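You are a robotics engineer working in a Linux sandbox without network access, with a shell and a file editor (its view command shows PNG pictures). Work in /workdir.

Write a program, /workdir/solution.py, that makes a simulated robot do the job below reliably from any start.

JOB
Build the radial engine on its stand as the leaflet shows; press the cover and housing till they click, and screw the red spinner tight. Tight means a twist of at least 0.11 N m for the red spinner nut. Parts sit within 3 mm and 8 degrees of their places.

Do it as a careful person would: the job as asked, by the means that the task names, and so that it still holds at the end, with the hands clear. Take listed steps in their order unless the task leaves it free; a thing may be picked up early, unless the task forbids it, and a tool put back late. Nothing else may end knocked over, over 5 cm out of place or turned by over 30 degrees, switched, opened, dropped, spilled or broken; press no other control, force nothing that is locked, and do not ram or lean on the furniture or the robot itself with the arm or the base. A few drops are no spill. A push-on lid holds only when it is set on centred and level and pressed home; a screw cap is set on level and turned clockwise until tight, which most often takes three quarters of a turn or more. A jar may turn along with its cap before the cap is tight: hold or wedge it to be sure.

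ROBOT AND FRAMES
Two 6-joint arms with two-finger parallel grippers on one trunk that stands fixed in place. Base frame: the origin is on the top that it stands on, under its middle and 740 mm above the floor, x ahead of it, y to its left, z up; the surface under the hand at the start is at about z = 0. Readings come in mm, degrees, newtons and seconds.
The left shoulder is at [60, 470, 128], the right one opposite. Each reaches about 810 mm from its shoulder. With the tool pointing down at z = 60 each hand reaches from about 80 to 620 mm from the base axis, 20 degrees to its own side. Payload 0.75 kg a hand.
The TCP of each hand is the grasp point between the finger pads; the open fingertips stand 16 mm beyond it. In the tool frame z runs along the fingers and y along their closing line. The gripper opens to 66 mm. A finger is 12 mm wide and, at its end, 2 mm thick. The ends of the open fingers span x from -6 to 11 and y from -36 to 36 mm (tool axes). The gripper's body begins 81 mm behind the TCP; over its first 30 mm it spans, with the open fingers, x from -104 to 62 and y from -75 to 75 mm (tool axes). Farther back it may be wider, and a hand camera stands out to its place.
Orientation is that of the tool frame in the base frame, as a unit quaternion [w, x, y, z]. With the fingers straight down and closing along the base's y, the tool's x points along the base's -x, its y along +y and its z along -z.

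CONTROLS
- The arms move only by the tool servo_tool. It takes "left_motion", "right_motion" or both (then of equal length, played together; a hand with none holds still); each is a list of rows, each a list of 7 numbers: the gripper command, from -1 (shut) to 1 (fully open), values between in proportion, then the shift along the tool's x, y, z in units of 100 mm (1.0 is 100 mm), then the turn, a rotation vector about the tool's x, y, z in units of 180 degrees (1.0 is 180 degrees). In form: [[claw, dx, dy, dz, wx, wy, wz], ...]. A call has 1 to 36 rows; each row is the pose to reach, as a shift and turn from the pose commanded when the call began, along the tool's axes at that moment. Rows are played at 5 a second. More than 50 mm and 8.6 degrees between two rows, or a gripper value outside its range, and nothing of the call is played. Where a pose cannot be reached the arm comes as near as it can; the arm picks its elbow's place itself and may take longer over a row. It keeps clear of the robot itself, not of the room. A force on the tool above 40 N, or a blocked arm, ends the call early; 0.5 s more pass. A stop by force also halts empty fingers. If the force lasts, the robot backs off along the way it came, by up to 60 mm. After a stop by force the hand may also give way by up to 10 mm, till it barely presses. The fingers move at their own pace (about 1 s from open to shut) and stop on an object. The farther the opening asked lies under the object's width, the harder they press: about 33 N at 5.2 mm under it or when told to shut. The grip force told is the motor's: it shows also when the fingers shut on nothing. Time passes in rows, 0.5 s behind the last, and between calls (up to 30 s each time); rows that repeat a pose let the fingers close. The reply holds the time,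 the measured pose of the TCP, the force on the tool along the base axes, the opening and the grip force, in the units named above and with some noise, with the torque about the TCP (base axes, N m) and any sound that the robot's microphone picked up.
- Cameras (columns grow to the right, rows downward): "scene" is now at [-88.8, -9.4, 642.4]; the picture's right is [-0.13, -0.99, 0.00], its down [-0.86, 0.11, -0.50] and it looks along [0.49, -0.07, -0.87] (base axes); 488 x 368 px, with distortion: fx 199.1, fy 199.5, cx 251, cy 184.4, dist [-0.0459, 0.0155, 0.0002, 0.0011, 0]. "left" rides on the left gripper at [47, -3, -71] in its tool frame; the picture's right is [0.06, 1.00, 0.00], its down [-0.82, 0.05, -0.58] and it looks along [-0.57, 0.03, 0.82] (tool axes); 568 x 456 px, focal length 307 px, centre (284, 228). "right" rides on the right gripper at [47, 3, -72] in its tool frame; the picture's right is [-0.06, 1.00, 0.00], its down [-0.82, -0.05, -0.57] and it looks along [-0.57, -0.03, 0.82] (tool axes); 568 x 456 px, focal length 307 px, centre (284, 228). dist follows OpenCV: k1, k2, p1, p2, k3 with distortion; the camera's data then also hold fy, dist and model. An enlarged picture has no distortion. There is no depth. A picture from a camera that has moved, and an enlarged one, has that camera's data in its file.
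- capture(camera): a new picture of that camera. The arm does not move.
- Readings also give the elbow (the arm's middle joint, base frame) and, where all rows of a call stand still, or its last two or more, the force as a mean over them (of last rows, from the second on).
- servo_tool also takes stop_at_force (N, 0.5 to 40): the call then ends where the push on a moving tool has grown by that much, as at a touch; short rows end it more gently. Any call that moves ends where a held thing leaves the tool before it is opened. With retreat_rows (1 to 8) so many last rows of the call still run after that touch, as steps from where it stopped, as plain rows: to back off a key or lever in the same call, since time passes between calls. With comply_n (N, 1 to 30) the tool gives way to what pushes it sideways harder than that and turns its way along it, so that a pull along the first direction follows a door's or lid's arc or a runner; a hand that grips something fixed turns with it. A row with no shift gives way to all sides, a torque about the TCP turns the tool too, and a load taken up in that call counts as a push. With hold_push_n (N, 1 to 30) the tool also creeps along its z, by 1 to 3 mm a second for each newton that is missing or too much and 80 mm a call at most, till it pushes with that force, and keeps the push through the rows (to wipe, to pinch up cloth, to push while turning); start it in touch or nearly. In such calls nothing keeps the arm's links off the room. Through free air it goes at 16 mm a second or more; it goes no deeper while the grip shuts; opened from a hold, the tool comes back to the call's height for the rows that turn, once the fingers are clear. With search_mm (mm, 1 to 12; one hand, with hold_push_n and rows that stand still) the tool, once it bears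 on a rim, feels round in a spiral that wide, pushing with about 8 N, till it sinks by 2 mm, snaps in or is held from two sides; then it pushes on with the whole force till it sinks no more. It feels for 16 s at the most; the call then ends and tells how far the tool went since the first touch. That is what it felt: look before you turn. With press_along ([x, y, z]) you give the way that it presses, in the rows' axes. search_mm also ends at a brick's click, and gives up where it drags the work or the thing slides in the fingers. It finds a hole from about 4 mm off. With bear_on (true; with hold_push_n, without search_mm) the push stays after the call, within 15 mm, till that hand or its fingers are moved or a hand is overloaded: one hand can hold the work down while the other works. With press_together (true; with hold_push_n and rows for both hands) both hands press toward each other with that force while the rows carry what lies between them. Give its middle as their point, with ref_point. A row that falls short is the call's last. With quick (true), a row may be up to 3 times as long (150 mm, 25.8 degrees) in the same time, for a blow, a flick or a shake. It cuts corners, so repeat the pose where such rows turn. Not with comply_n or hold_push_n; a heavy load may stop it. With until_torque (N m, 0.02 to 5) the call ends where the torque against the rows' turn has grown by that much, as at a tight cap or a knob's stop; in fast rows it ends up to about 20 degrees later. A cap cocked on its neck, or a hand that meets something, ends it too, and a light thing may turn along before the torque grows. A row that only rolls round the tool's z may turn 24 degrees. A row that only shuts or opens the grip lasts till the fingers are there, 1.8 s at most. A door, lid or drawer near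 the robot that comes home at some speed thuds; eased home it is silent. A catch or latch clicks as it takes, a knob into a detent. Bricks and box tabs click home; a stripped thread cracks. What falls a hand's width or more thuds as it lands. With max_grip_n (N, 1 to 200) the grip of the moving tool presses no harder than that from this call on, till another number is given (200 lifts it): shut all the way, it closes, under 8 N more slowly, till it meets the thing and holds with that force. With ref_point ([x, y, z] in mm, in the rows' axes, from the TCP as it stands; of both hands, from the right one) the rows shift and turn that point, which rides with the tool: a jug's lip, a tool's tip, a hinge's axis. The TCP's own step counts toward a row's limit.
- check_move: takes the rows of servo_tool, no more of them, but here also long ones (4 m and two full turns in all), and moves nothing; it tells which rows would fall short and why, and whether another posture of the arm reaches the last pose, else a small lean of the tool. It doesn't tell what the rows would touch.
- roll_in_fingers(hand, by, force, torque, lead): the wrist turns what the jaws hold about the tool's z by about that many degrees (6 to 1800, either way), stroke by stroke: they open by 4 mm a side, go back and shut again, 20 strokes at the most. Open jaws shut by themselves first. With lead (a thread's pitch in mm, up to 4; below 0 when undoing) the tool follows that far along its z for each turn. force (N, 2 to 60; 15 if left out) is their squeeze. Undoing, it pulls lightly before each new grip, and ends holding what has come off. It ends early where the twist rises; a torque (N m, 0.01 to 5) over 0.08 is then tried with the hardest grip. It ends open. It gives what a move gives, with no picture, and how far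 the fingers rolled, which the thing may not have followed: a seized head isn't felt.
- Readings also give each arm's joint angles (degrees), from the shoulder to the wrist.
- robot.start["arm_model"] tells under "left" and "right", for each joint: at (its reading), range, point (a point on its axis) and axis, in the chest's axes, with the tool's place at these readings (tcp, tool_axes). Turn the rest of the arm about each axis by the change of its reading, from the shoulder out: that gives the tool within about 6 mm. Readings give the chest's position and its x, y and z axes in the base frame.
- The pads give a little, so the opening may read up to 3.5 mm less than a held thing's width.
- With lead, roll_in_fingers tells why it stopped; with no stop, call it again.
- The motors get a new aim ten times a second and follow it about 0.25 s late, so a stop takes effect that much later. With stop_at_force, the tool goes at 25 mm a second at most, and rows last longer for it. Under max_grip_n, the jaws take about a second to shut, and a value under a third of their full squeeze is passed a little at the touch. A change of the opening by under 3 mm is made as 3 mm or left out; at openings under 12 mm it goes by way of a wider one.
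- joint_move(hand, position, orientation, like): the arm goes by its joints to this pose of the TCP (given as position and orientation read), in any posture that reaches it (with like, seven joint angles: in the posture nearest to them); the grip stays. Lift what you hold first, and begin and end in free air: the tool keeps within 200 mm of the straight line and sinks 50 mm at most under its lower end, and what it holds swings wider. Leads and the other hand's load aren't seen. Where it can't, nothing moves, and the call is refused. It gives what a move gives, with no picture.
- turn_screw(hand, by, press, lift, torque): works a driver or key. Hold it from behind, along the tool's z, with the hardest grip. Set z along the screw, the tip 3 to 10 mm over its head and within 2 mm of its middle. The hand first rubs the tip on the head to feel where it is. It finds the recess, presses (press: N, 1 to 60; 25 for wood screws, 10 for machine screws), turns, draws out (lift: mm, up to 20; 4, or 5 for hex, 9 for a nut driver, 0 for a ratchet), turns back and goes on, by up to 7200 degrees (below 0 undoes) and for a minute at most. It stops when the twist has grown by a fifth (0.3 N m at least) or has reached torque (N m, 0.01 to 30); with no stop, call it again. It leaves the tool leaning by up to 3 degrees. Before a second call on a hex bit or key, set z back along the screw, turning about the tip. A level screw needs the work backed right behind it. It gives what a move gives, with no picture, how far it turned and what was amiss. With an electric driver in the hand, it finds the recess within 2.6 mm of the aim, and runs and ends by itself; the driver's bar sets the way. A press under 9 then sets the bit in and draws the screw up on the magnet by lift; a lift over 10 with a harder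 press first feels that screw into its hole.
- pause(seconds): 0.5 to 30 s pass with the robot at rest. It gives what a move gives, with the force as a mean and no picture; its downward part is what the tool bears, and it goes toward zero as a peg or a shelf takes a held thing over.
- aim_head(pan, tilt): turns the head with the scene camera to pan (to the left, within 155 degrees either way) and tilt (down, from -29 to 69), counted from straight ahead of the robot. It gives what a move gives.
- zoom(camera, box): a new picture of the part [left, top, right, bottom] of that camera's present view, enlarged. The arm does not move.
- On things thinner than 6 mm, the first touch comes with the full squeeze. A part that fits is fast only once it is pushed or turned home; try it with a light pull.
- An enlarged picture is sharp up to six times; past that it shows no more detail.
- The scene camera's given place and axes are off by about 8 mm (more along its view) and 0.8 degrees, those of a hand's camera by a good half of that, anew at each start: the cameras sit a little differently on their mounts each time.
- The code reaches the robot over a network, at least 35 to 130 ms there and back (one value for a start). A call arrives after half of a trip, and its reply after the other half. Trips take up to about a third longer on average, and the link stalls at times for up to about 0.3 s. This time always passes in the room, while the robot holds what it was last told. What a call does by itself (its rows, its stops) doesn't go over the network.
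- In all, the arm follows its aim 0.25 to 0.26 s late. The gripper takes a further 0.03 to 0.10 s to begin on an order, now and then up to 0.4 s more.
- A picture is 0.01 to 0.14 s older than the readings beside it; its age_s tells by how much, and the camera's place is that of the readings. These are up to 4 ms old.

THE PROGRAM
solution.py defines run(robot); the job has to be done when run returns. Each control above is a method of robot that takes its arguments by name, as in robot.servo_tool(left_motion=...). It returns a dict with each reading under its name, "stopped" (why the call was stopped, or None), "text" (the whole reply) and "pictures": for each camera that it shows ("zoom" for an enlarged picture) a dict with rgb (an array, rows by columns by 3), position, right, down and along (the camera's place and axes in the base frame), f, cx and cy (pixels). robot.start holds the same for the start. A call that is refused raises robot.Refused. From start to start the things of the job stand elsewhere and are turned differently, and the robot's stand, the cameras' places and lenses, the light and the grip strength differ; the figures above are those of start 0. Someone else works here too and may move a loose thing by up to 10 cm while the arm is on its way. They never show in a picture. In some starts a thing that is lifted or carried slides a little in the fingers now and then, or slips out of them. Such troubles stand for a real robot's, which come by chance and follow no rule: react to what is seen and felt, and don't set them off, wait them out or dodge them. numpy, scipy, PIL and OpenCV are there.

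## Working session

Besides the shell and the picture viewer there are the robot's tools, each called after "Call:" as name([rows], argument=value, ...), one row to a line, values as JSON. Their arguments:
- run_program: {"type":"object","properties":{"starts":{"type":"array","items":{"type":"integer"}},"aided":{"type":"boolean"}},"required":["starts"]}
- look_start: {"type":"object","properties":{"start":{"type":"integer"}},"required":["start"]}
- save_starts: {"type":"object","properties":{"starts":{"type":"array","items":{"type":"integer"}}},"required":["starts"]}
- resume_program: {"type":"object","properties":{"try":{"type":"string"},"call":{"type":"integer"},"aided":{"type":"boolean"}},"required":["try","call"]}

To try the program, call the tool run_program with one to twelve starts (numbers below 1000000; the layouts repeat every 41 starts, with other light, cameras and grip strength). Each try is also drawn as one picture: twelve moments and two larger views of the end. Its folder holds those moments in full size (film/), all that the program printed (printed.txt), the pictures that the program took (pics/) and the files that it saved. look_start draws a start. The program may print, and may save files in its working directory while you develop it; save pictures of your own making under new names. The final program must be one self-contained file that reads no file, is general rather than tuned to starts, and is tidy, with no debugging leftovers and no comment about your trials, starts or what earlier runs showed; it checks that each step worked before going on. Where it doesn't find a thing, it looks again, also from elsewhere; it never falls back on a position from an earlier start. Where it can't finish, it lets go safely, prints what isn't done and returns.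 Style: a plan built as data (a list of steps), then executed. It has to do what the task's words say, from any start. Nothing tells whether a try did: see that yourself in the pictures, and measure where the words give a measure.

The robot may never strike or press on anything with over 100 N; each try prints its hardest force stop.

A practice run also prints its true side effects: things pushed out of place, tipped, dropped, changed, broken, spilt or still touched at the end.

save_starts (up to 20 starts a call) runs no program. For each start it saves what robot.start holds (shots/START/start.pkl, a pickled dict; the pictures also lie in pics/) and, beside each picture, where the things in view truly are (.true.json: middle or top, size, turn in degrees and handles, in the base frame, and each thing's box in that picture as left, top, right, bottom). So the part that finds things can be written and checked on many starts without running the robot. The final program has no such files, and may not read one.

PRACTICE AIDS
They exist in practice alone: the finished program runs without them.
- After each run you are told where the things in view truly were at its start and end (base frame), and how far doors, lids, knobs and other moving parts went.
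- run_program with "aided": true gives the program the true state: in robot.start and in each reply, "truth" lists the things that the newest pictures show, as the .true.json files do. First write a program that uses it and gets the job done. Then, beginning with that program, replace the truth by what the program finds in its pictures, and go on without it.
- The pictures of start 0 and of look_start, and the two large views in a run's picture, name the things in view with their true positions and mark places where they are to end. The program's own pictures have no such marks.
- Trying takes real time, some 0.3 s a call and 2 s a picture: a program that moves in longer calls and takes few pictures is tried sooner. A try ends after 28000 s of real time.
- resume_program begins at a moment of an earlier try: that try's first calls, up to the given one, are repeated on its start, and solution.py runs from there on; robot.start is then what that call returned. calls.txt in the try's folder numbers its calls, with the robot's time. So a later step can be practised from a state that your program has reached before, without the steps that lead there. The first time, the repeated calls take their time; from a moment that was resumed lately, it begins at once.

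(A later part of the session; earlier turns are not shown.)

```bash
cd /workdir && cat src/h_job.py
```

```text
# ---------------------------------------------------------------- the job

AWKWARD = 16    # a cost above which a part is put down somewhere handier first
RING = 89    # how far the stand's ring reaches out; what lies under it is drawn out before it is lifted
TIGHT = .115    # N m that the spinner has to take, in three strokes


class Job:
    """What is known of the bench, and the steps of the work."""

    def __init__(self, robot):
        self.robot = robot
        self.arms = [Arm(robot, side) for side in ('left', 'right')]
        self.busy = list(self.arms)    # the arms that are not parked
        self.stand = self.scene_mount = None
        self.tilts = cycle((56, 52, 60))    # of the head, from one survey to the next
        self.loose, self.fitted = [], []    # the poses of fitted parts are in the stand's frame
        self.doubted = []    # loose parts that a close look did not bear out
        self.aimed_at = None    # the part that is being fitted, at its place
        self.chosen, self.shunned = None, []    # the grasp in use, and those that led to trouble
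        self.remodel()

    def remodel(self):
        """Puts the model of the engine together; parts that can turn or rise only hide things."""
        self.engine = STAND
        for part in self.fitted:
            shape = part.kind.plain.at(part.pose)
            self.engine += shape if part.kind in (CYLINDER, COVER, HOUSING) else shape.blind()
        self.engine_points = self.engine.points()

    @contextmanager
    def without(self, part):
        """Leaves a part out of the engine's model while it is looked at by itself."""
        self.fitted.remove(part)
        self.remodel()
        try:
            yield
        finally:
            self.fitted.append(part)
            self.remodel()

    def on_engine(self, kind):
        return [part for part in self.fitted if part.kind is kind]

    def free_seats(self, kind):
        return [seat for seat in kind.seats if all(apart(seat, part.pose) > 5 for part in self.on_engine(kind))]

    def missing(self, kind):
        return len(kind.seats) - sum(part.kind is kind for part in self.loose + self.fitted)

    def catches(self):
        return sum(part.kind in (COVER, HOUSING) for part in self.fitted)

    def latched(self):
        """How many catches are shut, going by what has been heard."""
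        return sum(arm.heard['snap'] + arm.heard['click'] - arm.heard['pop'] for arm in self.arms)

    # ------------------------------------------------------------ getting about

    def travel(self, arm, T):
        """Goes to a pose, high enough on the way for the hand and its load to clear everything."""
        self.park(but=arm)
        self.busy = [arm]
        goal, miss = arm.joints_for(T)
        if miss > 14:
            raise Trouble(f'the {arm.side} arm does not reach there')
        postures = np.linspace(arm.q, goal, 16)
        path = arm.tips(postures)
        reach, drop = (arm.load.kind.radius, arm.load.kind.hold[2] + 3) if arm.load else (0, 0)
        need = np.full(len(path), 95.)
        if self.stand is not None:
            points = apply(self.stand, self.engine_points)
            distance = np.linalg.norm(points[:, :2] - path[:, None, :2, 3], axis=2)
            above = np.select([distance < 55 + reach, distance < 160], [28, -20], -999)
            need = np.maximum(need, (points[:, 2] + above).max(1))
        need = np.max([need, np.r_[need[1:], 0], np.r_[0, need[:-1]]], 0) + drop
        path[:, 2, 3] = np.maximum(path[:, 2, 3], need)
        if not arm.follow([*arm.joints_for(path, postures)[0], postures[-1]]):
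            raise Trouble(f'the {arm.side} arm stopped on its way')

    def park(self, but=None):
        for arm in [arm for arm in self.busy if arm is not but]:
            self.busy = [arm]
            arm.relax()
            self.travel(arm, shift(260, 600 * arm.sign, 260) @ turn('z', 180 + 30 * arm.sign) @ DOWN)
            self.busy = []

    def home_in(self, arm, T, tolerance=1.5):
        """Repeats the stroke to a pose, and corrects it, until it ends close enough."""
        for count in range(1, 6):
            arm.trim += arm.stroke(arm.joints_for(T, arm.q)[0]) * max(1 / count, .5)
            arm.trim = np.clip(arm.trim, SAG - 2, SAG + 2)
            if apart(arm.tips(), T) < tolerance:
                break

    # ------------------------------------------------------------ looking

    def collect(self, picture, cover):
        """Adds the loose parts in a picture to those that are known."""
        cover += ((self.engine + LEAFLET).at(self.stand) + TRUNK).at(inv(picture.camera))
        for light, kind in product(LIGHTS, KINDS):
            if self.missing(kind) > 0:
                known = sum((part.seen_from(picture.camera) for part in self.loose), cover)
                self.loose += find_parts(picture, kind, light, known)[:self.missing(kind)]

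    def survey(self):
        """Looks over the bench with the scene camera. The stand, level on the board, shows how that camera sits."""
        self.park()
        picture = panorama(self.robot, next(self.tilts))
        if self.stand is None:
            seen = find_stand(picture)
            self.stand = levelled(picture.camera @ seen, 0)
            self.scene_mount = inv(picture.camera) @ self.stand @ inv(seen)
        picture.camera = picture.camera @ self.scene_mount
        given = inv(picture.camera) @ levelled(self.stand, 0)
        rough = picture.sweep(self.engine, given, range(-21, 22, 3), 110, blur=5)[1]
        share, seen = match([picture], self.engine, rough, (2, 2, 5, 1, 1, 2), (20, 20, 20, 2, 2, 9))
        if share > FAIR:
            self.stand = levelled(picture.camera @ seen, 0)
        self.loose = []
        self.collect(picture, sum((part.seen_from(picture.camera) for part in self.doubted[-1:]), NOTHING))

    def hunt(self):
        """Looks with the hand cameras for parts that are still missing."""
        if not all(arm.sightings for arm in self.arms):
            return
        spots = [(x, side * y, 0) for x, y in ((120, 60), (-90, 110), (100, 330), (-140, 330)) for side in (1, -1)]
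        for spot in [part.middle() for part in self.doubted[-1:]] + list(apply(self.stand, spots)):
            if all(self.missing(kind) <= 0 for kind in KINDS):
                break
            arm = self.arms[int(spot[1] < self.stand[1, 3])]
            self.travel(arm, arm.viewpoint(spot, 250))
            picture = arm.look()[0]
            picture.camera = arm.camera()
            self.collect(picture, arm.own_fingers())
        self.doubted = []

    def calibrate(self, side):
        """Finds out how the hand's camera sits, and how the readings are off, from several views of the stand."""
        arm = next(arm for arm in self.arms if arm.side == side)
        self.travel(arm, shift(270, 250 * arm.sign, 170) @ turn('z', 180 - 45 * arm.sign) @ DOWN)
        pictures, shape, given = arm.look((apply(arm.tips(), [0, 0, -5]), 32)), fingers(arm.width), inv(arm.mount)
        seen = pictures[0].search(shape, given, (6, 4, 6, .4, .4, .4), blurs=(13, 13, 9, 9, 5, 5, 3, 3))[1]
        arm.rough_mount = arm.mount = inv(refine(pictures, shape, seen, (6, 6, 6, .4, .4, .4), prior=given)[1])
        arm.sightings = []
        views = (230, 0, 10), (220, -80, 0), (200, -140, 0), (200, 0, 30), (190, 40, 10), (220, 100, 0)
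        for distance, way, slant in views:
            self.travel(arm, arm.viewpoint(apply(self.stand, [0, 0, 55]), distance, way * arm.sign, slant))
            pictures, cover = arm.look(), arm.own_fingers()
            seen = pictures[0].slide(STAND, inv(arm.camera()) @ self.stand, 70, cover, 5)[1]
            share, seen = match(pictures, STAND, seen, (3, 3, 6, 3, 3, 4), (20, 20, 20, 9, 9, 9), cover)
            if share > FAIR:
                arm.calibrate(seen, self.stand)
        if len(arm.sightings) < 4:
            raise Trouble(f'the {side} hand does not see the stand')

    def sight(self, arm, pictures, kind, T, spread):
        """For a part that is thought to be near T: the share of its outline that is met, and where it is."""
        cover = arm.own_fingers() + self.engine.at(inv(arm.camera()) @ self.stand)
        give = 9, 9, 9, 5, 5, 9
        share, seen = match(pictures, kind.shape, inv(arm.camera()) @ T, spread, give, cover)
        if kind is GEAR and share > POOR:
            share, seen = find_lean(pictures, kind.shape, seen, kind.height, give, cover)
        return share, arm.camera() @ seen

    def locate(self, arm, part):
        """Takes a close look at a loose part."""
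        kind = part.kind
        angles = {1: (-7, 0, 7, 173, 180, 187), 2: (-6, -3, 0, 3, 6), 4: range(0, 90, 6)}.get(kind.ways, (-8, 0, 8))
        for way in (None, 50):
            if way is not None:
                self.travel(arm, arm.viewpoint(part.middle(), 160, way))
            pictures, world = arm.look((part.middle(), min(kind.radius, 50) + 20)), inv(arm.camera())
            share, found, cover = 0, None, arm.own_fingers()
            for poses in ([part.pose @ turn('z', a) for a in angles], part.toppled()):
                if poses and share < GOOD:
                    rough = max((pictures[0].slide(kind.shape, world @ T, 42, cover) for T in poses), key=first)[1]
                    fit = self.sight(arm, pictures, kind, arm.camera() @ rough, (2, 2, 3, *kind.rock, 7))
                    share, found = max((share, found), fit, key=first)
            if share > FAIR:
                part.pose = found @ up(kind.height) @ DOWN if kind is GEAR and lean(found) > 90 else found
                return
        self.doubted.append(part)
        raise Trouble(f'the {kind.name} is not where it was')

    def see_load(self, arm, pictures):
        """Brings the pose of the part in the fingers up to date."""
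        kind = arm.load.kind
        if not arm.holding():
            raise Trouble(f'the {kind.name} is not in the fingers')
        share, found = self.sight(arm, pictures, kind, arm.carried(), (2, 1.5, 2, 3, 5, 4))
        if share < POOR:
            raise Trouble(f'the {kind.name} is not held properly')
        arm.load.pose = inv(arm.tips()) @ found

    def see_engine(self, arm, pictures, *others):
        """Brings the pose of the stand up to date, as this arm sees it; other parts may be in the way."""
        cover = arm.own_fingers() + sum((part.seen_from(arm.camera()) for part in others), NOTHING)
        given, spread, give = inv(arm.camera()) @ levelled(self.stand, 0), (2, 2, 2, .7, .7, 1), (5, 5, 3, .5, .5, 3)
        share, seen = match(pictures, self.engine, given, spread, give, cover, tries=3)
        if share < FAIR:
            given = inv(arm.camera()) @ levelled(arm.camera() @ pictures[0].sweep(
                self.engine, given, range(-12, 13, 3), 70, cover, 5)[1], 0)
            share, seen = max((share, seen), match(pictures, self.engine, given, spread, give, cover), key=first)
        if share < POOR:
            raise Trouble('the stand cannot be made out')
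        self.stand = arm.camera() @ seen

    def see_both(self, arm):
        """Looks at the load and at the engine under it. Fitted parts have play, so its mate has the last word."""
        kind = arm.load.kind
        pictures = arm.look((apply(arm.carried(), np.add(kind.key, [0, 0, 4])), 28 if kind.radius < 35 else 60))
        self.see_load(arm, pictures)
        self.see_engine(arm, pictures, Part(kind, arm.carried()))
        if kind.mate:
            mate, cover = Shape(self.engine.tris, kind.mate.edges), arm.own_fingers() + arm.load.seen_from(arm.mount)
            given, spread, give = inv(arm.camera()) @ self.stand, (.6, .6, .6, .4, .4, 1), (2, 2, 2, .5, .5, 3)
            self.stand = arm.camera() @ match(pictures, mate, given, spread, give, cover, tries=2)[1]

    def see_seat(self, arm, kind, seat):
        """The pose of a part that is in its place or near it, in the stand's frame, or None."""
        pictures = arm.look((apply(self.stand @ seat, kind.middle), min(kind.radius, 50) + 15))
        self.see_engine(arm, pictures, Part(kind, self.stand @ seat))
        share, found = self.sight(arm, pictures, kind, self.stand @ seat, (1, 1, 2, 2, 2, 3))
        return inv(self.stand) @ found if share > FAIR else None

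    def see_propeller(self):
        """Looks by how much the propeller on the engine is turned out of its place."""
        arm, part = (self.busy or self.arms)[0], self.on_engine(PROPELLER)[0]
        self.travel(arm, arm.viewpoint(apply(self.stand, part.pose[:3, 3]), 210, 0, 5))
        pictures = arm.look()
        with self.without(part):
            self.see_engine(arm, pictures, Part(PROPELLER, self.stand @ part.pose))
            given = inv(arm.camera()) @ self.stand @ part.pose
            rough = pictures[0].sweep(PROPELLER.shape, given, range(0, 180, 2), 3, arm.own_fingers())[1]
            share, found = self.sight(arm, pictures, PROPELLER, arm.camera() @ rough, (1, 1, 1, 1, 1, 2))
            if share < FAIR:
                raise Trouble('the propeller cannot be made out')
            part.pose = up(part.pose[2, 3]) @ turn('z', heading(inv(self.stand) @ found))
        return (heading(inv(PROPELLER.seats[0]) @ part.pose) + 90) % 180 - 90

    # ------------------------------------------------------------ choosing

    def obstacles(self, but=None):
        return np.concatenate([apply(self.stand, self.engine_points), apply(self.stand, BACKDROP)]
                              + [part.points() for part in self.loose if part is not but])

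    def pick_costs(self, arm, kind, wanted, obstacles, floor=BOARD):
        """How awkward it is to take a part, or to put it down, with the fingertips at these poses."""
        at = kept_above(floor, wanted, kind.width + 12)
        room = np.min([clearance(up(z) @ at, obstacles, kind.width, kind.width + 10) for z in (0, 25)], 0)
        return (arm.strain(at) + arm.strain(up(50) @ at) + np.linalg.norm((at - wanted)[:, :3, 3], axis=1) ** 2 / 4
                + shortfall(room, 5) + slant_cost(at, 25))

    def seat_costs(self, arm, kind, at, points=None):
        """How awkward it is to fit a part with the fingertips at these poses."""
        points = self.engine_points if points is None else points
        room = clearance(at, apply(self.stand, points), kind.width, kind.width + 3)
        outside = np.linalg.norm((at @ arm.mount - self.stand)[:, :2, 3], axis=1)
        wobble = np.linalg.norm((at @ inv(TIPS) - self.stand)[:, :2, 3], axis=1) * (kind is SPINNER)
        return (arm.strain(at) + arm.strain(up(kind.depth + 18) @ at) / 2
                + shortfall(room, 2.5) + 4 * shortfall(room, 0) + slant_cost(at, max(*kind.tilts, 1.3))
                + np.minimum(outside / 80, 1.3) ** 4 + (wobble / .6) ** 2)

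    def costs(self, kind, parts, seats):
        """The costs of picking (by part, arm and grasp) and of fitting (by place, arm and grasp)."""
        picks = [[self.pick_costs(arm, kind, part.grasps(), self.obstacles(but=part), part.underside())
< truncated lines 268-302 >
...       break
        if not found:
            raise Trouble(f'there is no place to put the {kind.name} down')
        return min(found, key=first)[1]

    # ------------------------------------------------------------ handling

    def pick(self, kind):
        """Takes a loose part and lifts it; gives the arm, and the place that it is meant for."""
        parts = [part for part in self.loose if part.kind is kind]
        if not parts:
            raise Trouble(f'no loose {kind.name} is in sight')
        part, seat, way = self.choose(kind, parts, self.free_seats(kind))
        for _ in range(3):
            arm, grasp, kept = self.arms[way[0]], part.grasps()[way[1]], way
            room = clearance(grasp, self.obstacles(but=part), kind.width, kind.width)
            arm.opening = kind.width + np.clip(2 * room - 8, 8, 18)
            self.travel(arm, up(50) @ grasp)
            self.locate(arm, part)
            way = self.choose(kind, [part], [seat], kept)[2]
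            if way == kept and np.abs(untwist(inv(grasp) @ part.grasps()[way[1]])).max() < 9:
                break
        self.chosen = kind, kept
        at = kept_above(part.underside(), part.grasps()[kept[1]], arm.opening)
        self.home_in(arm, up(max(kind.height - kind.hold[2], 12) + 4) @ at)
        if kind is SPINNER:
            self.home_in(arm, at, .8)
        else:
            arm.step(at)
        x, y, z = (inv(arm.tips()) @ at)[:3, 3]
        if max(np.hypot(x, y), z) > 5:
            raise Trouble(f'the fingers do not get round the {kind.name}')
        arm.load = Part(kind, inv(arm.tips()) @ part.pose)
        self.loose.remove(part)
        arm.grip(0)
        x, y, z = apply(inv(self.stand), part.points()).T
        if under := RING - np.hypot(x, y)[z < 35].min(initial=RING):
            at = shift(*unit((at - self.stand)[:2, 3]) * (under + 8), 2) @ at
            arm.step(at)
        arm.rise(12)
        arm.step(up(55) @ at)
        self.see_load(arm, arm.look((apply(arm.carried(), kind.middle), min(kind.radius, 50) + 8)))
        return arm, seat

    def let_go(self, arm):
        """Opens the fingers a little and draws them up out of the way."""
        arm.relax()
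        arm.grip(max(arm.opening, arm.width + 10))
        arm.load = None
        for _ in range(2):
            arm.rise(22)

    def put_down(self, arm):
        """Sets the load on the board, which rights it if it has turned far in the fingers."""
        held = arm.load.pose
        righting = max(lean(DOWN @ held) - 32, 0) * unit(np.cross(held[:3, 2], [0, 0, -1]))
        arm.load.pose = twist(np.r_[0, 0, 0, righting]) @ held
        place, kind = self.parking_place(arm), arm.load.kind
        at = place @ inv(arm.load.pose)
        self.travel(arm, up(35) @ at)
        self.home_in(arm, up(8) @ at, 2)
        arm.sink(arm.carried()[2, 3] - BOARD + 1.5)
        self.loose.append(Part(kind, levelled(arm.carried(), BOARD)))
        self.let_go(arm)

    def line_up(self, arm, goal):
        """Stops the fingertips just above a pose, so that sinking brings the load onto the mouth of its place."""
        kind, mouth, aside = arm.load.kind, goal @ arm.load.pose, np.zeros(3)
        hover = goal[2, 3] + (6.5 if kind is SPINNER else 4)
        for count in range(12):
            missing = arm.stroke(arm.swung(arm.joints_for(shift(*aside) @ goal, arm.q)[0], hover))
            landing = arm.tips(arm.swung(arm.q, goal[2, 3])) @ arm.load.pose
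            off = (apply(landing, kind.key) - apply(mouth, kind.key)) * [1, 1, 0]
            if np.linalg.norm(off) < kind.slack * (1 + count / 10):
                break
            if count:
                aside -= .5 * off
            else:
                arm.trim += .7 * missing

    def off_seat(self, arm, seat):
        """How far the load is from its place, sideways and upward."""
        key = arm.load.kind.key
        x, y, z = apply(inv(self.stand @ seat) @ arm.carried(), key) - key
        return np.hypot(x, y), z

    def lies_true(self, arm, seat, aside, tilt):
        """Looks whether the load is in line with its place, within so many mm and degrees."""
        self.see_both(arm)
        return self.off_seat(arm, seat)[0] < aside and lean(inv(self.stand) @ arm.carried()) < tilt

    def slides_home(self, arm, seat):
        """Follows the load down into its place, if it has slipped in; tells whether it got there."""
        kind = arm.load.kind
        entered, way = kind.depth - min(2.2, .2 * kind.depth), kind.depth - kind.proud
        if self.off_seat(arm, seat)[1] > entered:
            return False
        if not self.lies_true(arm, seat, 2.2, 8) or self.off_seat(arm, seat)[1] > entered + .5:
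            return False
        for beyond, left in ((1.5, 0), (3.5, .4), (6, .6)):
            arm.step(up(kind.proud - beyond) @ self.stand @ seat @ inv(arm.load.pose))
            if not self.lies_true(arm, seat, 2.2, 8) or self.off_seat(arm, seat)[1] > kind.proud + .75 * way:
                return False
            if self.off_seat(arm, seat)[1] < kind.proud + max(1.6, left * way):
                return True
        return False

    def takes_thread(self, arm, seat):
        """Starts the spinner on the stud, if it sits well on it. From then on it is not to be lifted.

        The turn is a short one: held off the wrist's axis, the spinner would lever the catches open."""
        if not self.lies_true(arm, seat, 1.5, 6):
            return False
        arm.load = None
        arm.roll(20, 2, hold_push_n=6, until_torque=.2)
        return True

    def insert(self, arm, seat, limit):
        """Lowers the load onto the mouth of its place, again and again, until it goes in."""
        kind = arm.load.kind
        goes_in = self.takes_thread if kind is SPINNER else self.slides_home

        def over_seat(height, aside=(0, 0)):
            if self.seat_costs(arm, kind, (self.stand @ seat @ inv(arm.load.pose))[None])[0] > limit:
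                raise Trouble(f'the {kind.name} has turned in the fingers')
            return self.stand @ seat @ shift(*aside, kind.depth + height) @ inv(arm.load.pose)

        for attempt in range(10):
            if kind is SPINNER:
                seats = self.stand @ seat @ kind.turns
                wound = arm.spin * arm.joints_for(seats @ inv(arm.load.pose))[0][:, 5]
                seat = seat @ kind.turns[np.abs(wound + 145).argmin()]
            if attempt == 0 or kind is SPINNER:
                self.travel(arm, over_seat(25))
                self.home_in(arm, over_seat(22), 6)
            self.home_in(arm, over_seat(10))
            self.see_both(arm)
            spiral = turn('z', 137 * attempt)[:2, 0] * .9 * kind.slack * np.sqrt(max(attempt - 1, 0))
            self.line_up(arm, over_seat(0, spiral))
            arm.sink(self.off_seat(arm, seat)[1] - kind.depth + 4)
            if goes_in(arm, seat):
                return seat
            arm.rise(kind.depth + 6 - self.off_seat(arm, seat)[1])
        raise Trouble(f'the {kind.name} does not find its way in')

    # ------------------------------------------------------------ the steps

    def fit(self, kind, count):
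        """Sees to it that so many parts of a kind are in their places."""
        for patience in (1, 1.3, 1.7, 2.2):
            if len(self.on_engine(kind)) >= count:
                return
            arm, seat = self.pick(kind)
            seats = np.array([other @ spin for other in self.free_seats(kind) for spin in kind.turns])
            costs = self.seat_costs(arm, kind, self.stand @ seats @ inv(arm.load.pose))
            costs -= 4 * (np.linalg.norm((seats - seat)[:, :3, 3], axis=1) < 1)
            if costs.min() > patience * AWKWARD:
                self.put_down(arm)
                continue
            self.aimed_at = Part(kind, seats[costs.argmin()])
            seat = self.insert(arm, self.aimed_at.pose, (patience + .6) * AWKWARD)
            self.let_go(arm)
            if not self.check(arm, kind, seat):
                raise Trouble(f'the {kind.name} has not stayed in its place')
        if len(self.on_engine(kind)) < count:
            raise Trouble(f'the {kind.name} is not in its place')

    def check(self, arm, kind, seat):
        """Tells whether a part is in its place or near it, and notes it as fitted or as loose."""
        self.chosen = None
        for way in (None, 0, 70):
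            if way is not None:
                self.travel(arm, arm.viewpoint(apply(self.stand @ seat, kind.middle), 170, way, 10))
            found = self.see_seat(arm, kind, seat @ up(kind.proud))
            if found is None:
                continue
            off, self.aimed_at = inv(seat) @ found, None
            if kind is SPINNER or np.hypot(*off[:2, 3]) < 2.5 and off[2, 3] < kind.proud + 2.8 and lean(off) < 7:
                self.fitted.append(Part(kind, seat))
                self.remodel()
                return True
        if found is not None:
            self.loose.append(Part(kind, self.stand @ found))
        return found is not None

    def reach_round(self, part, grasps, opening):
        """Brings open fingers down round a part of the engine, in the handiest of these ways; gives the arm."""
        others = sum((p.kind.plain.at(p.pose) for p in self.fitted if p is not part), STAND).points()
        grasps = part.pose @ grasps
        costs = np.array([self.seat_costs(arm, part.kind, self.stand @ grasps, others) for arm in self.arms])
        a, g = np.unravel_index((costs - [[arm in self.busy] for arm in self.arms]).argmin(), costs.shape)
        arm, grasp, top = self.arms[a], grasps[g], self.engine_points[:, 2].max()
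        arm.opening = opening
        self.travel(arm, levelled(self.stand, top + 30 - grasp[2, 3]) @ grasp)
        self.see_engine(arm, arm.look())
        self.home_in(arm, up(12) @ self.stand @ grasp)
        arm.step(self.stand @ grasp)
        return arm

    def press(self, kind):
        """Presses on a part with both fingertips, a little harder each time, until every catch so far has clicked."""
        if self.latched() < self.catches():
            if self.on_engine(PROPELLER):
                self.see_propeller()
            arm = self.reach_round(self.on_engine(kind)[0], kind.grasps, kind.width + 12)
            for force in (10, 16, 22, 27, 30, 30):
                arm.push(force)
                if self.latched() >= self.catches():
                    break
            self.let_go(arm)
        if self.latched() < self.catches():
            raise Trouble(f'the {kind.name} has not clicked')

    def regrip(self, arm, height):
        """Winds the open hand back and takes the spinner anew; gives the friction in the wrist."""
        seat, frictions = self.on_engine(SPINNER)[0].pose, []
        arm.grip(SPINNER.width + 20)
        for part in (3, 2, 1):
            arm.roll(arm.room_to_roll(-1) / part, 22)
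            frictions.append(abs(arm.torque))
        at = self.stand @ seat @ up(height) @ SPINNER.grasps[0]
        at = at @ inv(TIPS) @ turn('z', heading(inv(at) @ arm.tips())) @ TIPS
        if apart(arm.tips(), at) > 1.6:
            self.home_in(arm, at)
        arm.grip(0)
        if not arm.holding(SPINNER):
            raise Trouble('the fingers have missed the spinner')
        return frictions

    def spinner_height(self, arm, guess):
        """How far the spinner still is above its place."""
        part = self.on_engine(SPINNER)[0]
        with self.without(part):
            found = self.see_seat(arm, SPINNER, part.pose @ up(guess))
        if found is None:
            raise Trouble('the spinner cannot be made out')
        return found[2, 3] - part.pose[2, 3]

    def screw(self):
        """Runs the spinner down and turns it tight; a push all the while keeps the catches shut."""
        self.press(HOUSING)
        arm = self.reach_round(self.on_engine(SPINNER)[0], up(4) @ SPINNER.grasps, SPINNER.width + 20)
        height, frictions, twists = self.spinner_height(arm, 4), [], []
        for _ in range(9):
            if height < .45:
                break
            frictions += self.regrip(arm, height)
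            arm.roll(min(arm.room_to_roll(), height * 290), 12, hold_push_n=5, until_torque=.13)
            arm.relax()
            arm.grip(SPINNER.width + 20)
            height = self.spinner_height(arm, max(height - 1.1, 0))
        for _ in range(4):
            frictions += self.regrip(arm, 1)
            arm.push(9)
            start = arm.tips()[2, 3]
            while arm.room_to_roll() > 25 and arm.tips()[2, 3] > start - 3:
                free = arm.roll(25, 3.2, hold_push_n=9, until_torque=.3)
                twists.append(abs(arm.torque) - np.median(frictions) if free else .3)
                if np.clip(np.array(twists) // TIGHT, 0, 2).sum() >= 3:
                    self.let_go(arm)
                    if self.latched() < self.catches():
                        raise Trouble('a catch has come open')
                    print(f'The spinner took {sorted(twists)[-2]:.2f} N m.')
                    return
            arm.relax()
        raise Trouble('the spinner does not get tight')

    def square_propeller(self):
        """Turns the propeller back into its place, if it has turned along with the spinner."""
        blades = np.array([turn('z', side) @ shift(72, 0, -3) @ turn('z', way) @ turn('y', tilt) @ DOWN
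                           for side in (0, 180) for way in (0, 180) for tilt in (-15, 0, 15)])
        for count in range(5):
            self.press(HOUSING)
            angle = self.see_propeller()
            if abs(angle) < 3.5 + count / 2:
                return
            if count < 4:
                step = np.clip(angle, -45, 45) + np.sign(angle) * (4 + count / 2)
                arm = self.reach_round(self.on_engine(PROPELLER)[0], blades, 46)
                start = inv(self.stand) @ arm.tips()
                arc = self.stand @ np.array([turn('z', a) @ start for a in np.linspace(0, -step, 6)[1:]])
                arm.follow(arm.joints_for(arc, np.tile(arm.q, (5, 1)))[0], pace=10)
                arm.grip(26)
                self.let_go(arm)
        raise Trouble('the propeller does not stay in its place')

    # ------------------------------------------------------------ after trouble

    def unload(self):
        """Puts down what is still in the fingers; another grasp is to be tried next time."""
        self.shunned += [self.chosen] if self.chosen else []
        self.chosen = None
        for arm in [arm for arm in self.busy if arm.load and arm.holding()]:
            arm.relax()
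            arm.rise(30)
            self.put_down(arm)

    def open_hands(self):
        for arm in self.busy:
            self.let_go(arm)

    def review(self):
        """Looks whether a missing part has been left at the place that it was meant for."""
        if self.aimed_at and self.missing(self.aimed_at.kind) > 0:
            self.check(self.arms[0], self.aimed_at.kind, self.aimed_at.pose)
```

```bash
cd /workdir && sed -n 264,305p src/h_job.py; cat runs/049_start305/printed.txt | head -20; grep -n "" runs/049_start305/log.txt | awk -F: '{print}' | sed -n '1,5p' | cut -c1-200; grep -n -i "trouble" runs/049_start305/log.txt runs/049_start339/log.txt | cut -c1-220
```

```text
    def costs(self, kind, parts, seats):
        """The costs of picking (by part, arm and grasp) and of fitting (by place, arm and grasp)."""
        picks = [[self.pick_costs(arm, kind, part.grasps(), self.obstacles(but=part), part.underside())
                  for arm in self.arms] for part in parts]
        places = [[self.seat_costs(arm, kind, self.stand @ seat @ kind.grasps).reshape(kind.ways, -1).min(0)
                   for arm in self.arms] for seat in seats]
        return np.array(picks), np.tile(places, kind.ways)

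    def choose(self, kind, parts, seats, kept=None):
        """The part to take next, its place, and the arm and grasp for it."""
        picks, places = self.costs(kind, parts, seats)
        costs = picks[:, None] + np.minimum(places, AWKWARD + np.minimum(places, 50) / 25)
        for a, g in [way for other, way in self.shunned if other is kind]:
            costs[..., a, :] += 1
            costs[..., a, g] += 3
        if kept:
            costs[..., kept[0], kept[1]] -= 2
        best = costs.min((2, 3))
        i, j = min(zip(*linear_sum_assignment(np.minimum(best, 30))), key=lambda pair: best[pair])
        way = np.unravel_index(costs[i, j].argmin(), costs[i, j].shape)
        if picks[i][way] > 100:
            raise Trouble(f'no hand gets at the {kind.name}')
        return parts[i], seats[j], way

    def parking_place(self, arm):
        """A free place on the board where this arm can put its load down, and from where it is easy to fit."""
        kind, obstacles, found = arm.load.kind, self.obstacles(), []
        spins = np.array([turn('z', a) for a in range(0, 360, 20)])
        for y, x in product((90, -90, 140, -140, 190, -190, 0, 240, -240, 300, -300), (-130, -70, -10, 50)):
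            poses = levelled(self.stand, BOARD) @ shift(x, y, 0) @ spins
            costs = self.pick_costs(arm, kind, poses @ inv(arm.load.pose), obstacles)
            for k in np.argsort(costs)[:2 if kind.ways < 4 else 1]:
                gap = cKDTree(obstacles[:, :2]).query(apply(poses[k], kind.points)[:, :2])[0].min()
                if gap > 12 and costs[k] < 50:
                    picks, places = self.costs(kind, [Part(kind, poses[k])], self.free_seats(kind))
                    found.append((costs[k] + 2 * (picks + places).min() + 100 / gap, poses[k]))
            if found and min(found, key=first)[0] < AWKWARD:
                break
        if not found:
            raise Trouble(f'there is no place to put the {kind.name} down')
        return min(found, key=first)[1]
[562] Trouble: the gear does not find its way in.
[562] failed: fit gear 4
[573] put down gear [238.46 103.98   5.     0.     0.    38.81]
[878] The spinner took 0.30 N m.
[915] The engine is built.
[915] end t 1187.2 real 2385
1:[0] STEP find the stand and the parts t 0.0 real 0
2:[14]    found all stand [365.67  12.1    0.     0.     0.    -1.43]
3:[14] STEP calibrate the right arm t 9.9 real 19
4:[19]       calibrate stand 0.77
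5:[21]       calibrate stand 0.79
runs/049_start305/log.txt:484:[562] Trouble: the gear does not find its way in.
runs/049_start339/log.txt:212:[274] Trouble: the cylinder is not where it was.
runs/049_start339/log.txt:325:[385] Trouble: the cylinder has turned in the fingers.
runs/049_start339/log.txt:648:[757] Trouble: it found no way there; nothing moved.
```

```bash
cd /workdir && cat src/[a-y]_*.py > solution.py && python3 dev/unused.py solution.py; awk 'length>120' solution.py; wc -l solution.py; python3 -c "import solution"; grep -n -i -E "truth|open\(|debug|imwrite|\.save" solution.py
```

```text
unused: ['run']
attrs never read: set()
1565 solution.py
```

```bash
cd /workdir && sed -n 395,510p runs/049_start305/log.txt | cut -c1-230
```

```text
[475]       see_load gear 0.93
[475]    held [  0.16   0.22   3.36   4.74 -25.31  18.32] 17.6
[475]       see_engine stand 0.70
[475]       see_both stand 0.74
[475]    both: stand [366.38  12.95   0.58  -0.17  -0.31  -1.34] rel [-0.69  0.58 18.27  0.87  0.5   0.12]
[477]    lined up [ 0.37 -0.7   4.26 -0.21 -0.35 -0.11]
[478]    sink [8.3] [3.5 3.1 5.9] load z 87.0
[481]    home_in [-0.55 -0.17  0.18 -0.19 -0.1   0.21] [1.2 2.7 3. ]
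[483]       see_load gear 0.94
[483]    held [  0.14   0.26   3.44   4.95 -25.19  18.21] 17.6
[483]       see_engine stand 0.71
[483]       see_both stand 0.75
[483]    both: stand [366.41  12.7    0.5   -0.07  -0.37  -1.35] rel [-0.04 -0.21 19.47 -0.23 -0.   -0.21]
[485]    lined up [ 0.3  -0.62  3.99 -0.1  -0.33  0.01]
[486]    sink [8.] [-6.2 -6.4  2.9] load z 86.9
[489]    home_in [ 0.05  0.32 -0.77  0.06  0.45 -0.13] [1.3 0.9 3.8]
[491]       see_load gear 0.94
[491]    held [  0.09   0.23   3.4    4.7  -24.92  18.13] 17.6
[491]       see_engine stand 0.68
[491]       see_both stand 0.71
[491]    both: stand [366.35  12.79   0.24  -0.17  -0.53  -1.31] rel [-0.43 -0.61 20.86  0.53 -0.8   0.23]
[493]    lined up [ 0.2  -0.7   3.98 -0.25 -0.12 -0.22]
[494]    sink [8.] [-10.8 -10.1   1.6] load z 87.2
[497]    home_in [ 0.17 -0.35  0.79  0.   -0.02  0.17] [-0.2  0.7  2.3]
[499]       see_load gear 0.93
[499]    held [  0.08   0.24   3.36   4.66 -24.92  18.05] 17.6
[499]       see_engine stand 0.70
[499]       see_both stand 0.73
[499]    both: stand [366.76  12.96   1.05  -0.1   -0.6   -1.3 ] rel [ 0.37  0.81 18.47  0.16  0.09 -0.07]
[501]    lined up [ 0.18 -0.67  5.01 -0.32 -0.2   0.29]
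[502]    sink [9.] [-10.2 -11.3   1.6] load z 87.2
[504]       see_load gear 0.96
[504]    held [  0.3    0.37   3.37   5.19 -26.37  17.82] 17.6
[504]       see_engine stand 0.73
[504]       see_both stand 0.73
[504]    both: stand [366.66  12.91   0.78   0.08   0.06  -1.52] rel [-1.16 -0.79  8.23 -1.25  1.78  0.38]
[507]       see_load gear 0.96
[507]    held [  0.24   0.27   3.38   4.85 -25.85  17.88] 17.6
[507]       see_engine stand 0.73
[507]       see_both stand 0.74
[507]    both: stand [366.22  12.35   0.56  -0.12   0.17  -1.4 ] rel [-0.38 -0.95  7.87 -0.07 -0.82  0.03]
[510]    home_in [-0.22  0.59 -0.66 -0.05  0.   -0.21] [1.1 1.9 3. ]
[512]       see_load gear 0.93
[512]    held [  0.28   0.31   3.42   4.8  -26.14  17.82] 17.6
[512]       see_engine stand 0.71
[512]       see_both stand 0.74
[512]    both: stand [366.2   13.07   0.49  -0.12  -0.36  -1.24] rel [-1.33 -1.48 20.21  0.37  0.1   0.08]
[516]    lined up [ 0.04 -0.14  3.57 -0.35 -0.14 -0.08]
[517]    sink [7.6] [-11.9 -12.    3.2] load z 88.0
[520]    home_in [-0.49 -0.35  0.09  0.3  -0.19 -0.08] [1.3 2.  2.9]
[522]       see_load gear 0.94
[522]    held [  0.15   0.16   3.45   3.97 -25.13  17.89] 17.6
[522]       see_engine stand 0.75
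[522]       see_both stand 0.76
[522]    both: stand [365.75  12.77   0.89  -0.02   0.06  -1.29] rel [ 0.23  0.56 19.32  0.75 -0.4   0.37]
[526]    lined up [ 0.46  0.45  4.45 -0.42 -0.19 -0.05]
[527]    sink [8.5] [1.2 1.5 4.8] load z 87.3
[530]    home_in [ 0.14  0.09 -0.51 -0.06  0.08  0.05] [0.8 1.9 3.1]
[532]       see_load gear 0.94
[532]    held [  0.11   0.19   3.45   4.07 -24.92  17.68] 17.6
[532]       see_engine stand 0.71
[532]       see_both stand 0.76
[532]    both: stand [366.68  12.52   0.24  -0.19  -0.39  -1.22] rel [-0.05  0.03 20.9   0.28 -0.61  0.03]
[536]    lined up [ 0.16 -0.28  3.45 -0.49 -0.21 -0.02]
[537]    sink [7.5] [2.1 2.2 5.7] load z 87.7
[540]    home_in [ 0.33 -0.03 -0.55 -0.16  0.   -0.01] [1.6 1.8 2.4]
[542]       see_load gear 0.93
[542]    held [  0.06   0.18   3.38   3.99 -24.63  17.55] 17.6
[542]       see_engine stand 0.70
[542]       see_both stand 0.75
[542]    both: stand [366.53  12.81   0.26  -0.06  -0.45  -1.16] rel [-0.02 -0.17 20.56  0.04 -0.22  0.03]
[544]    lined up [-0.07 -0.82  3.79 -0.24 -0.52 -0.2 ]
[545]    sink [7.8] [-5.6 -4.2  5. ] load z 87.8
[548]    home_in [-0.83  0.67 -0.24 -0.14  0.28  0.09] [1.8 2.2 2.2]
[550]       see_load gear 0.94
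[550]    held [  0.06   0.09   3.27   3.37 -24.35  17.52] 17.6
[550]       see_engine stand 0.73
[550]       see_both stand 0.76
[550]    both: stand [366.71  12.81   0.35  -0.07  -0.31  -1.31] rel [-0.44 -0.37 19.84  0.49 -0.45  0.17]
[552]    lined up [ 0.24  0.45  3.64 -0.32 -0.14 -0.  ]
[553]    sink [7.6] [-11.  -11.7   5.6] load z 92.1
[556]    home_in [ 0.54 -0.94  0.64  0.26 -0.28 -0.01] [1.5 2.1 3.2]
[558]       see_load gear 0.92
[558]    held [  0.33  -0.29   3.24   0.67 -25.46  17.93] 17.6
[558]       see_engine stand 0.70
[558]       see_both stand 0.74
[558]    both: stand [366.29  12.93   0.9   -0.18  -0.27  -1.19] rel [-0.36  1.4  19.06  2.56  1.75  0.16]
[560]    lined up [ 0.33 -0.01  4.03 -0.59 -0.2  -0.01]
[561]    sink [8.] [-5.4 -5.8  3.9] load z 87.9
[562] Trouble: the gear does not find its way in.
[562] failed: fit gear 4
[562] STEP unload t 720.3 real 1591
[568]    home_in [-0.11  0.09  0.    0.27 -0.12  0.33] [-0.5  1.2  3.6]
[569]    sink [9.5] [-0.3  0.3  3.2] load z 4.6
[571]    grip (27.6,) 27.2
[573] put down gear [238.46 103.98   5.     0.     0.    38.81]
[573] STEP open_hands t 738.6 real 1612
[575]    grip (37.6,) 37.6
[577] STEP find the stand and the parts t 742.4 real 1614
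[589]    found all stand [366.03  13.66   0.     0.     0.    -1.48]
[589]        gear [239. 107.   5.   0.   0.   0.]
[589]        housing [ 432. -323.    5.    0.    0.   -0.]
[589]        propeller [ 233. -332.    5.    0.    0.   70.]
[589]        spinner [248.  15.   5.   0.   0.  -0.]
[589]        true planet gear [242.0, 105.0, 12.0] [19.0, 18.0, 13.0] -94.0 tilt 0
[589]        true wooden propeller [247.0, -334.0, 12.0] [228.0, 26.0, 14.0] 71.0 tilt 0
[589]        true blue gear housing [445.0, -320.0, 37.0] [79.0, 79.0, 63.0] -90.0 tilt 0
[589]        true red spinner nut [253.0, 14.0, 21.0] [28.0, 28.0, 31.0] 19.0 tilt 0
[589] STEP review t 752.0 real 1628
[589] STEP look for hidden parts t 752.0 real 1628
[589] STEP fit gear 4 t 752.0 real 1628
[589]   CHOOSE gear [239.12 106.72   5.     0.     0.     0.03] seat 0 left grasp 0 10
[592]       locate gear 0.84
[592]   CHOOSE gear [240.03 105.42   5.66   0.06  -0.74 -10.13] seat 0 left grasp 0 10
[596]    home_in [ 0.37  0.46  0.25 -0.26  0.13 -0.2 ] [-0.3 -0.9  2.7]
[598]    grip (0,) 17.6
```

```bash
cd /workdir && sed -n 195,345p runs/049_start339/log.txt | cut -c1-200; sed -n 635,670p runs/049_start339/log.txt | cut -c1-200
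```

```text
[259]    held [ -4.12  -0.29   3.56 -16.59   0.62 179.23] 20.4
[259]       see_engine stand 0.59
[259]       see_both stand 0.59
[259]    both: stand [359.72   5.61   0.24  -0.55   0.75  -1.09] rel [-0.47  0.22 16.19  0.81  0.31 -0.23]
[262]       see_load cylinder 0.74
[262]    held [ -4.22  -0.29   3.5  -15.79   0.39 179.2 ] 20.4
[262]       see_engine stand 0.78
[262]       see_both stand 0.78
[262]    both: stand [359.92   6.23   0.51  -0.03   0.45  -0.85] rel [ 0.32 -0.14 -0.16 -0.33 -0.22 -0.65]
[264]    grip (30.4,) 30.4
[268]       see_engine stand 0.73
[268]       see_seat cylinder 0.80
[268]    seat [ 0.06 -0.31  0.22  0.01 -0.23 -0.39]
[268] STEP fit cylinder 6 t 263.3 real 336
[268]   CHOOSE cylinder [448.73 411.33   5.     0.     0.   110.22] seat -51 left grasp 180 18
[271]       locate cylinder 0.05
[274]       locate cylinder 0.04
[274] Trouble: the cylinder is not where it was.
[274] failed: fit cylinder 6
[274] STEP unload t 272.0 real 347
[274] STEP open_hands t 272.0 real 347
[276]    grip (49.2,) 49.2
[278] STEP find the stand and the parts t 277.1 real 351
[290]    found all stand [360.87   6.09   0.     0.     0.    -0.93]
[290]        cylinder [382. 385.   5.   0.   0. 130.]
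[290]        cylinder [229. 229.   5.   0.   0. 130.]
[290]        cover [ 426. -219.    5.    0.    0.   24.]
[290]        gear [ 322. -410.    5.    0.    0.    0.]
[290]        gear [ 502. -349.    5.    0.    0.    0.]
[290]        gear [ 312. -167.    5.    0.    0.    0.]
[290]        gear [ 512. -308.    5.    0.    0.   -0.]
[290]        housing [ 413. -429.    5.    0.    0.   -0.]
[290]        propeller [168. -28.   5.   0.   0. 114.]
[290]        spinner [232. 448.   5.   0.   0.   0.]
[290]        true finned cylinder [388.0, 395.0, 18.0] [56.0, 22.0, 25.0] 129.0 tilt 0
[290]        true finned cylinder [236.0, 237.0, 18.0] [56.0, 22.0, 25.0] 135.0 tilt 0
[290]        true planet gear [326.0, -160.0, 12.0] [19.0, 18.0, 13.0] -45.0 tilt 0
[290]        true planet gear [519.0, -341.0, 12.0] [19.0, 18.0, 13.0] 62.0 tilt 0
[290]        true planet gear [339.0, -404.0, 12.0] [19.0, 18.0, 13.0] 43.0 tilt 0
[290]        true planet gear [532.0, -301.0, 7.0] [19.0, 18.0, 13.0] -71.0 tilt 0
[290]        true wooden propeller [180.0, -21.0, 10.0] [228.0, 26.0, 14.0] -67.0 tilt 15
[290]        true crankcase cover [439.0, -210.0, 18.0] [90.0, 90.0, 25.0] 23.0 tilt 0
[290]        true blue gear housing [429.0, -422.0, 36.0] [79.0, 79.0, 63.0] -9.0 tilt 7
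[290]        true red spinner nut [236.0, 457.0, 18.0] [28.0, 28.0, 31.0] -75.0 tilt 13
[290] STEP review t 281.4 real 362
[290] STEP look for hidden parts t 281.4 real 362
[290] STEP fit cylinder 6 t 281.4 real 362
[290]   CHOOSE cylinder [382.42 384.73   5.     0.     0.   130.1 ] seat -51 left grasp 180 18
[293]       locate cylinder 0.71
[293]   CHOOSE cylinder [378.27 385.38   3.95   0.34   0.5  127.76] seat -51 left grasp 180 18
[297]    home_in [ 0.25  0.18 -0.06  0.21  0.06  0.12] [ 0.9 -1.6  2.7]
[299]    grip (0,) 20.4
[303]       see_load cylinder 0.77
[303]    held [  -2.85   -0.19    3.94   28.43    0.87 -177.72] 20.4
[306]    home_in [2.79 0.23 3.38 0.04 0.43 0.06] [ 0.5 -0.6  2.4]
[308]    home_in [-0.27 -0.18  0.15 -0.04  0.31 -0.23] [ 0.7 -1.8  2.3]
[310]       see_load cylinder 0.73
[310]    held [ -2.8   -0.18   3.92 -28.39  -0.89 177.73] 20.4
[310]       see_engine stand 0.59
[310]       see_both stand 0.57
[310]    both: stand [361.32   5.86  -0.09   0.35   0.03  -0.55] rel [-0.62 -0.49 30.54 -0.24 -0.02 -0.12]
[312]    lined up [ 0.3   0.21  3.98 -0.15 -0.49 -0.25]
[313]    sink [8.] [ 1.2 -2.5  8.7] load z 67.2
[316]    home_in [-0.12  0.22  0.66  0.03 -0.28  0.1 ] [ 0.8 -1.2  3.4]
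[318]       see_load cylinder 0.72
[318]    held [ -2.77  -0.18   3.91 -28.76  -0.84 177.63] 20.4
[318]       see_engine stand 0.62
[318]       see_both stand 0.57
[318]    both: stand [360.98   5.69   0.26   0.27   0.14  -0.53] rel [ 0.36  0.43 29.26  0.16 -0.04 -0.07]
[322]    lined up [ 0.36 -0.11  4.18 -0.09 -0.4   0.01]
[323]    sink [8.2] [-2.7  3.2  5.9] load z 66.0
[326]    home_in [-0.22 -0.6  -0.12 -0.11  0.05 -0.  ] [ 0.7 -2.8  3.6]
[328]       see_load cylinder 0.72
[328]    held [ -2.77  -0.17   3.91 -28.85  -0.85 177.59] 20.4
[328]       see_engine stand 0.61
[328]       see_both stand 0.55
[328]    both: stand [360.7    5.74   0.43   0.32   0.15  -0.53] rel [ 0.3  -0.42 30.29  0.07  0.06  0.06]
[332]    lined up [ 0.06  0.05  3.53  0.13 -0.41  0.06]
[333]    sink [7.5] [-2.   1.9  2.4] load z 60.8
[335]       see_load cylinder 0.73
[335]    held [ -2.71  -0.16   3.87 -29.    -0.87 177.55] 20.4
[335]       see_engine stand 0.81
[335]       see_both stand 0.83
[335]    both: stand [360.59   5.98   0.61   0.36   0.16  -0.69] rel [-0.18  0.17 15.73  0.32  0.28  0.19]
[338]       see_load cylinder 0.75
[338]    held [ -2.61  -0.13   3.73 -29.01  -1.4  177.47] 20.4
[338]       see_engine stand 0.78
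[338]       see_both stand 0.80
[338]    both: stand [360.72   5.53   0.44   0.26   0.23  -0.85] rel [ 0.09  0.17  0.14  0.01 -0.08  0.13]
[340]    grip (30.4,) 30.4
[344]       see_engine stand 0.52
[344]       see_seat cylinder 0.71
[344]    seat [-0.52  0.82 -1.4  -0.02 -0.55  0.44]
[344] STEP fit cylinder 7 t 332.8 real 432
[344]   CHOOSE cylinder [228.86 228.58   5.     0.     0.   130.06] seat -103 left grasp 0 -18
[347]       locate cylinder 0.74
[347]   CHOOSE cylinder [226.91 228.1    4.17   0.29   0.45 134.2 ] seat -103 left grasp 0 -18
[351]    home_in [-0.04  0.58  0.26  0.11  0.18 -0.07] [-0.3 -0.5  2.4]
[353]    grip (0,) 20.4
[357]       see_load cylinder 0.74
[357]    held [  3.78   0.36   3.35   0.66 -18.94  -0.32] 20.2
[360]    home_in [-2.47  1.38  4.33 -0.25 -0.38  0.07] [ 0.8 -2.6  3.1]
[362]    home_in [-0.75 -0.86 -0.03 -0.27 -0.06  0.23] [ 0.6 -1.3  3. ]
[364]       see_load cylinder 0.74
[364]    held [  3.83   0.39   3.32   0.89 -18.88  -0.33] 20.2
[364]       see_engine stand 0.69
[364]       see_both stand 0.66
[364]    both: stand [362.28   7.01  -1.93   0.32  -1.03  -1.61] rel [ 0.88  2.3  34.66 -2.03 -0.   -0.  ]
[372]    lined up [ 0.36  0.76  3.83  0.4  -0.37 -0.3 ]
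[373]    sink [7.8] [-4.1  4.5  2.7] load z 60.0
[375]       see_load cylinder 0.73
[375]    held [  4.17   0.67   3.41   3.   -21.51  -0.76] 20.2
[375]       see_engine stand 0.75
[375]       see_both stand 0.71
[375]    both: stand [360.4    6.1   -1.14   0.05  -0.2   -0.96] rel [ 0.08 -0.05 17.66 -1.41  2.78 -0.68]
[378]       see_load cylinder 0.73
[378]    held [  5.19   0.86   3.02   3.97 -27.22  -1.17] 20.2
[378]       see_engine stand 0.71
[378]       see_both stand 0.73
[378]    both: stand [360.4    5.45  -0.88   0.25  -0.3   -0.57] rel [-0.39 -0.04 14.6  -0.55  4.75 -0.  ]
[381]       see_load cylinder 0.74
[381]    held [  6.53   1.24   1.89   5.49 -32.42  -2.77] 20.0
[381]       see_engine stand 0.71
[381]       see_both stand 0.74
[381]    both: stand [359.95   4.19  -0.82   0.26  -0.44   0.95] rel [-0.44 -0.1  14.1  -1.1   4.45 -0.41]
[384]       see_load cylinder 0.75
[384]    held [  8.02   1.8    0.84   7.23 -37.46  -4.82] 19.8
[384]       see_engine stand 0.72
[384]       see_both stand 0.67
[384]    both: stand [359.35   1.79  -0.37   0.08  -0.85   2.34] rel [-0.5   0.18 13.2  -1.93  4.19  0.19]
[385] Trouble: the cylinder has turned in the fingers.
[385] failed: fit cylinder 7
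[385] STEP unload t 368.2 real 486
[392]    home_in [ 0.33  0.65  0.29  0.21 -0.02  0.05] [-0.4 -1.5  1.7]
[393]    sink [9.3] [-3.1  3.6 11.2] load z 9.6
[395]    grip (29.8,) 29.6
[397] put down cylinder [226.41  87.24   5.     0.     0.    41.66]
[397] STEP open_hands t 384.9 real 504
[399]    grip (39.8,) 39.8
[401] STEP find the stand and the parts t 388.7 real 507
[413]    found all stand [359.68   1.22   0.     0.     0.     2.46]
[413]        cylinder [228.  89.   5.   0.   0.  40.]
[413]        cover [ 427. -221.    5.    0.    0.   24.]
[413]        gear [ 324. -413.    5.    0.    0.   -0.]
[413]        gear [ 504. -352.    5.    0.    0.    0.]
[413]        gear [ 314. -169.    5.    0.    0.    0.]
[413]        gear [ 512. -309.    5.    0.    0.    0.]
[413]        housing [ 413. -432.    5.    0.    0.   -0.]
[413]        propeller [169. -29.   5.   0.   0. 114.]
[413]        spinner [232. 447.   5.   0.   0.   0.]
[413]        true finned cylinder [237.0, 98.0, 18.0] [56.0, 22.0, 25.0] 40.0 tilt 0
[739]    both: stand [359.91   3.77  -0.29   0.04  -0.15   2.46] rel [-0.    0.48 -0.31 -0.62 -0.23 -0.59]
[741]    grip (34.8,) 34.8
[745]       see_engine stand 0.81
[745]       see_seat propeller 0.92
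[745]    seat [ 0.26  0.26  0.59 -0.53 -0.29 -0.69]
[745] STEP start the spinner on its thread t 904.8 real 1853
[745]   CHOOSE spinner [231.82 446.65   5.     0.     0.     0.06] seat 0 left grasp 30 0
[748]       locate spinner 0.88
[748]   CHOOSE spinner [226.51 444.31   1.36 -12.78   1.73  13.57] seat 0 left grasp 60 0
[751]       locate spinner 0.82
[751]   CHOOSE spinner [226.48 443.97   1.78 -12.7    2.04  13.84] seat 0 left grasp 60 0
[755]    home_in [-0.53  0.35 -0.08 -0.13  0.11  0.07] [ 1.8 -1.9  3.1]
[757] REFUSED joint_move it found no way there; nothing moved
[757] Trouble: it found no way there; nothing moved.
[757] failed: start the spinner on its thread
[757] STEP unload t 920.5 real 1867
[757] STEP open_hands t 920.5 real 1867
[759]    grip (55.8,) 55.8
[761] STEP find the stand and the parts t 924.4 real 1870
[773]    found all stand [360.03   3.23   0.     0.     0.     2.55]
[773]        spinner [235. 446.   5.   0.   0.   0.]
[773]        true red spinner nut [239.0, 457.0, 18.0] [28.0, 28.0, 31.0] -74.0 tilt 13
[773] STEP review t 931.1 real 1879
[773] STEP look for hidden parts t 931.1 real 1879
[773] STEP start the spinner on its thread t 931.1 real 1879
[773]   CHOOSE spinner [234.69 445.83   5.     0.     0.     0.05] seat 0 left grasp 30 0
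[776]       locate spinner 0.85
[776]   CHOOSE spinner [228.96 443.55   1.61 -13.35   0.6    3.81] seat 0 left grasp 90 0
[779]       locate spinner 0.82
[779]   CHOOSE spinner [229.16 443.08   2.42 -13.46   0.18  -3.  ] seat 0 left grasp 90 0
[781]    home_in [ 0.08 -0.17 -0.41  0.14  0.43  0.06] [ 0.2 -2.   3.8]
[785]    home_in [-0.16 -0.01  0.61 -0.1  -0.06  0.05] [ 1.7 -2.3  3.8]
[786]    grip (0,) 26.8
[790]       see_load spinner 0.87
[790]    held [-0.36  2.93  1.82 -0.18  0.33 91.59] 26.8
[795]    home_in [-0.43  0.35 -5.71  0.55  0.46  0.35] [-4.8  8.2 -3.3]
```

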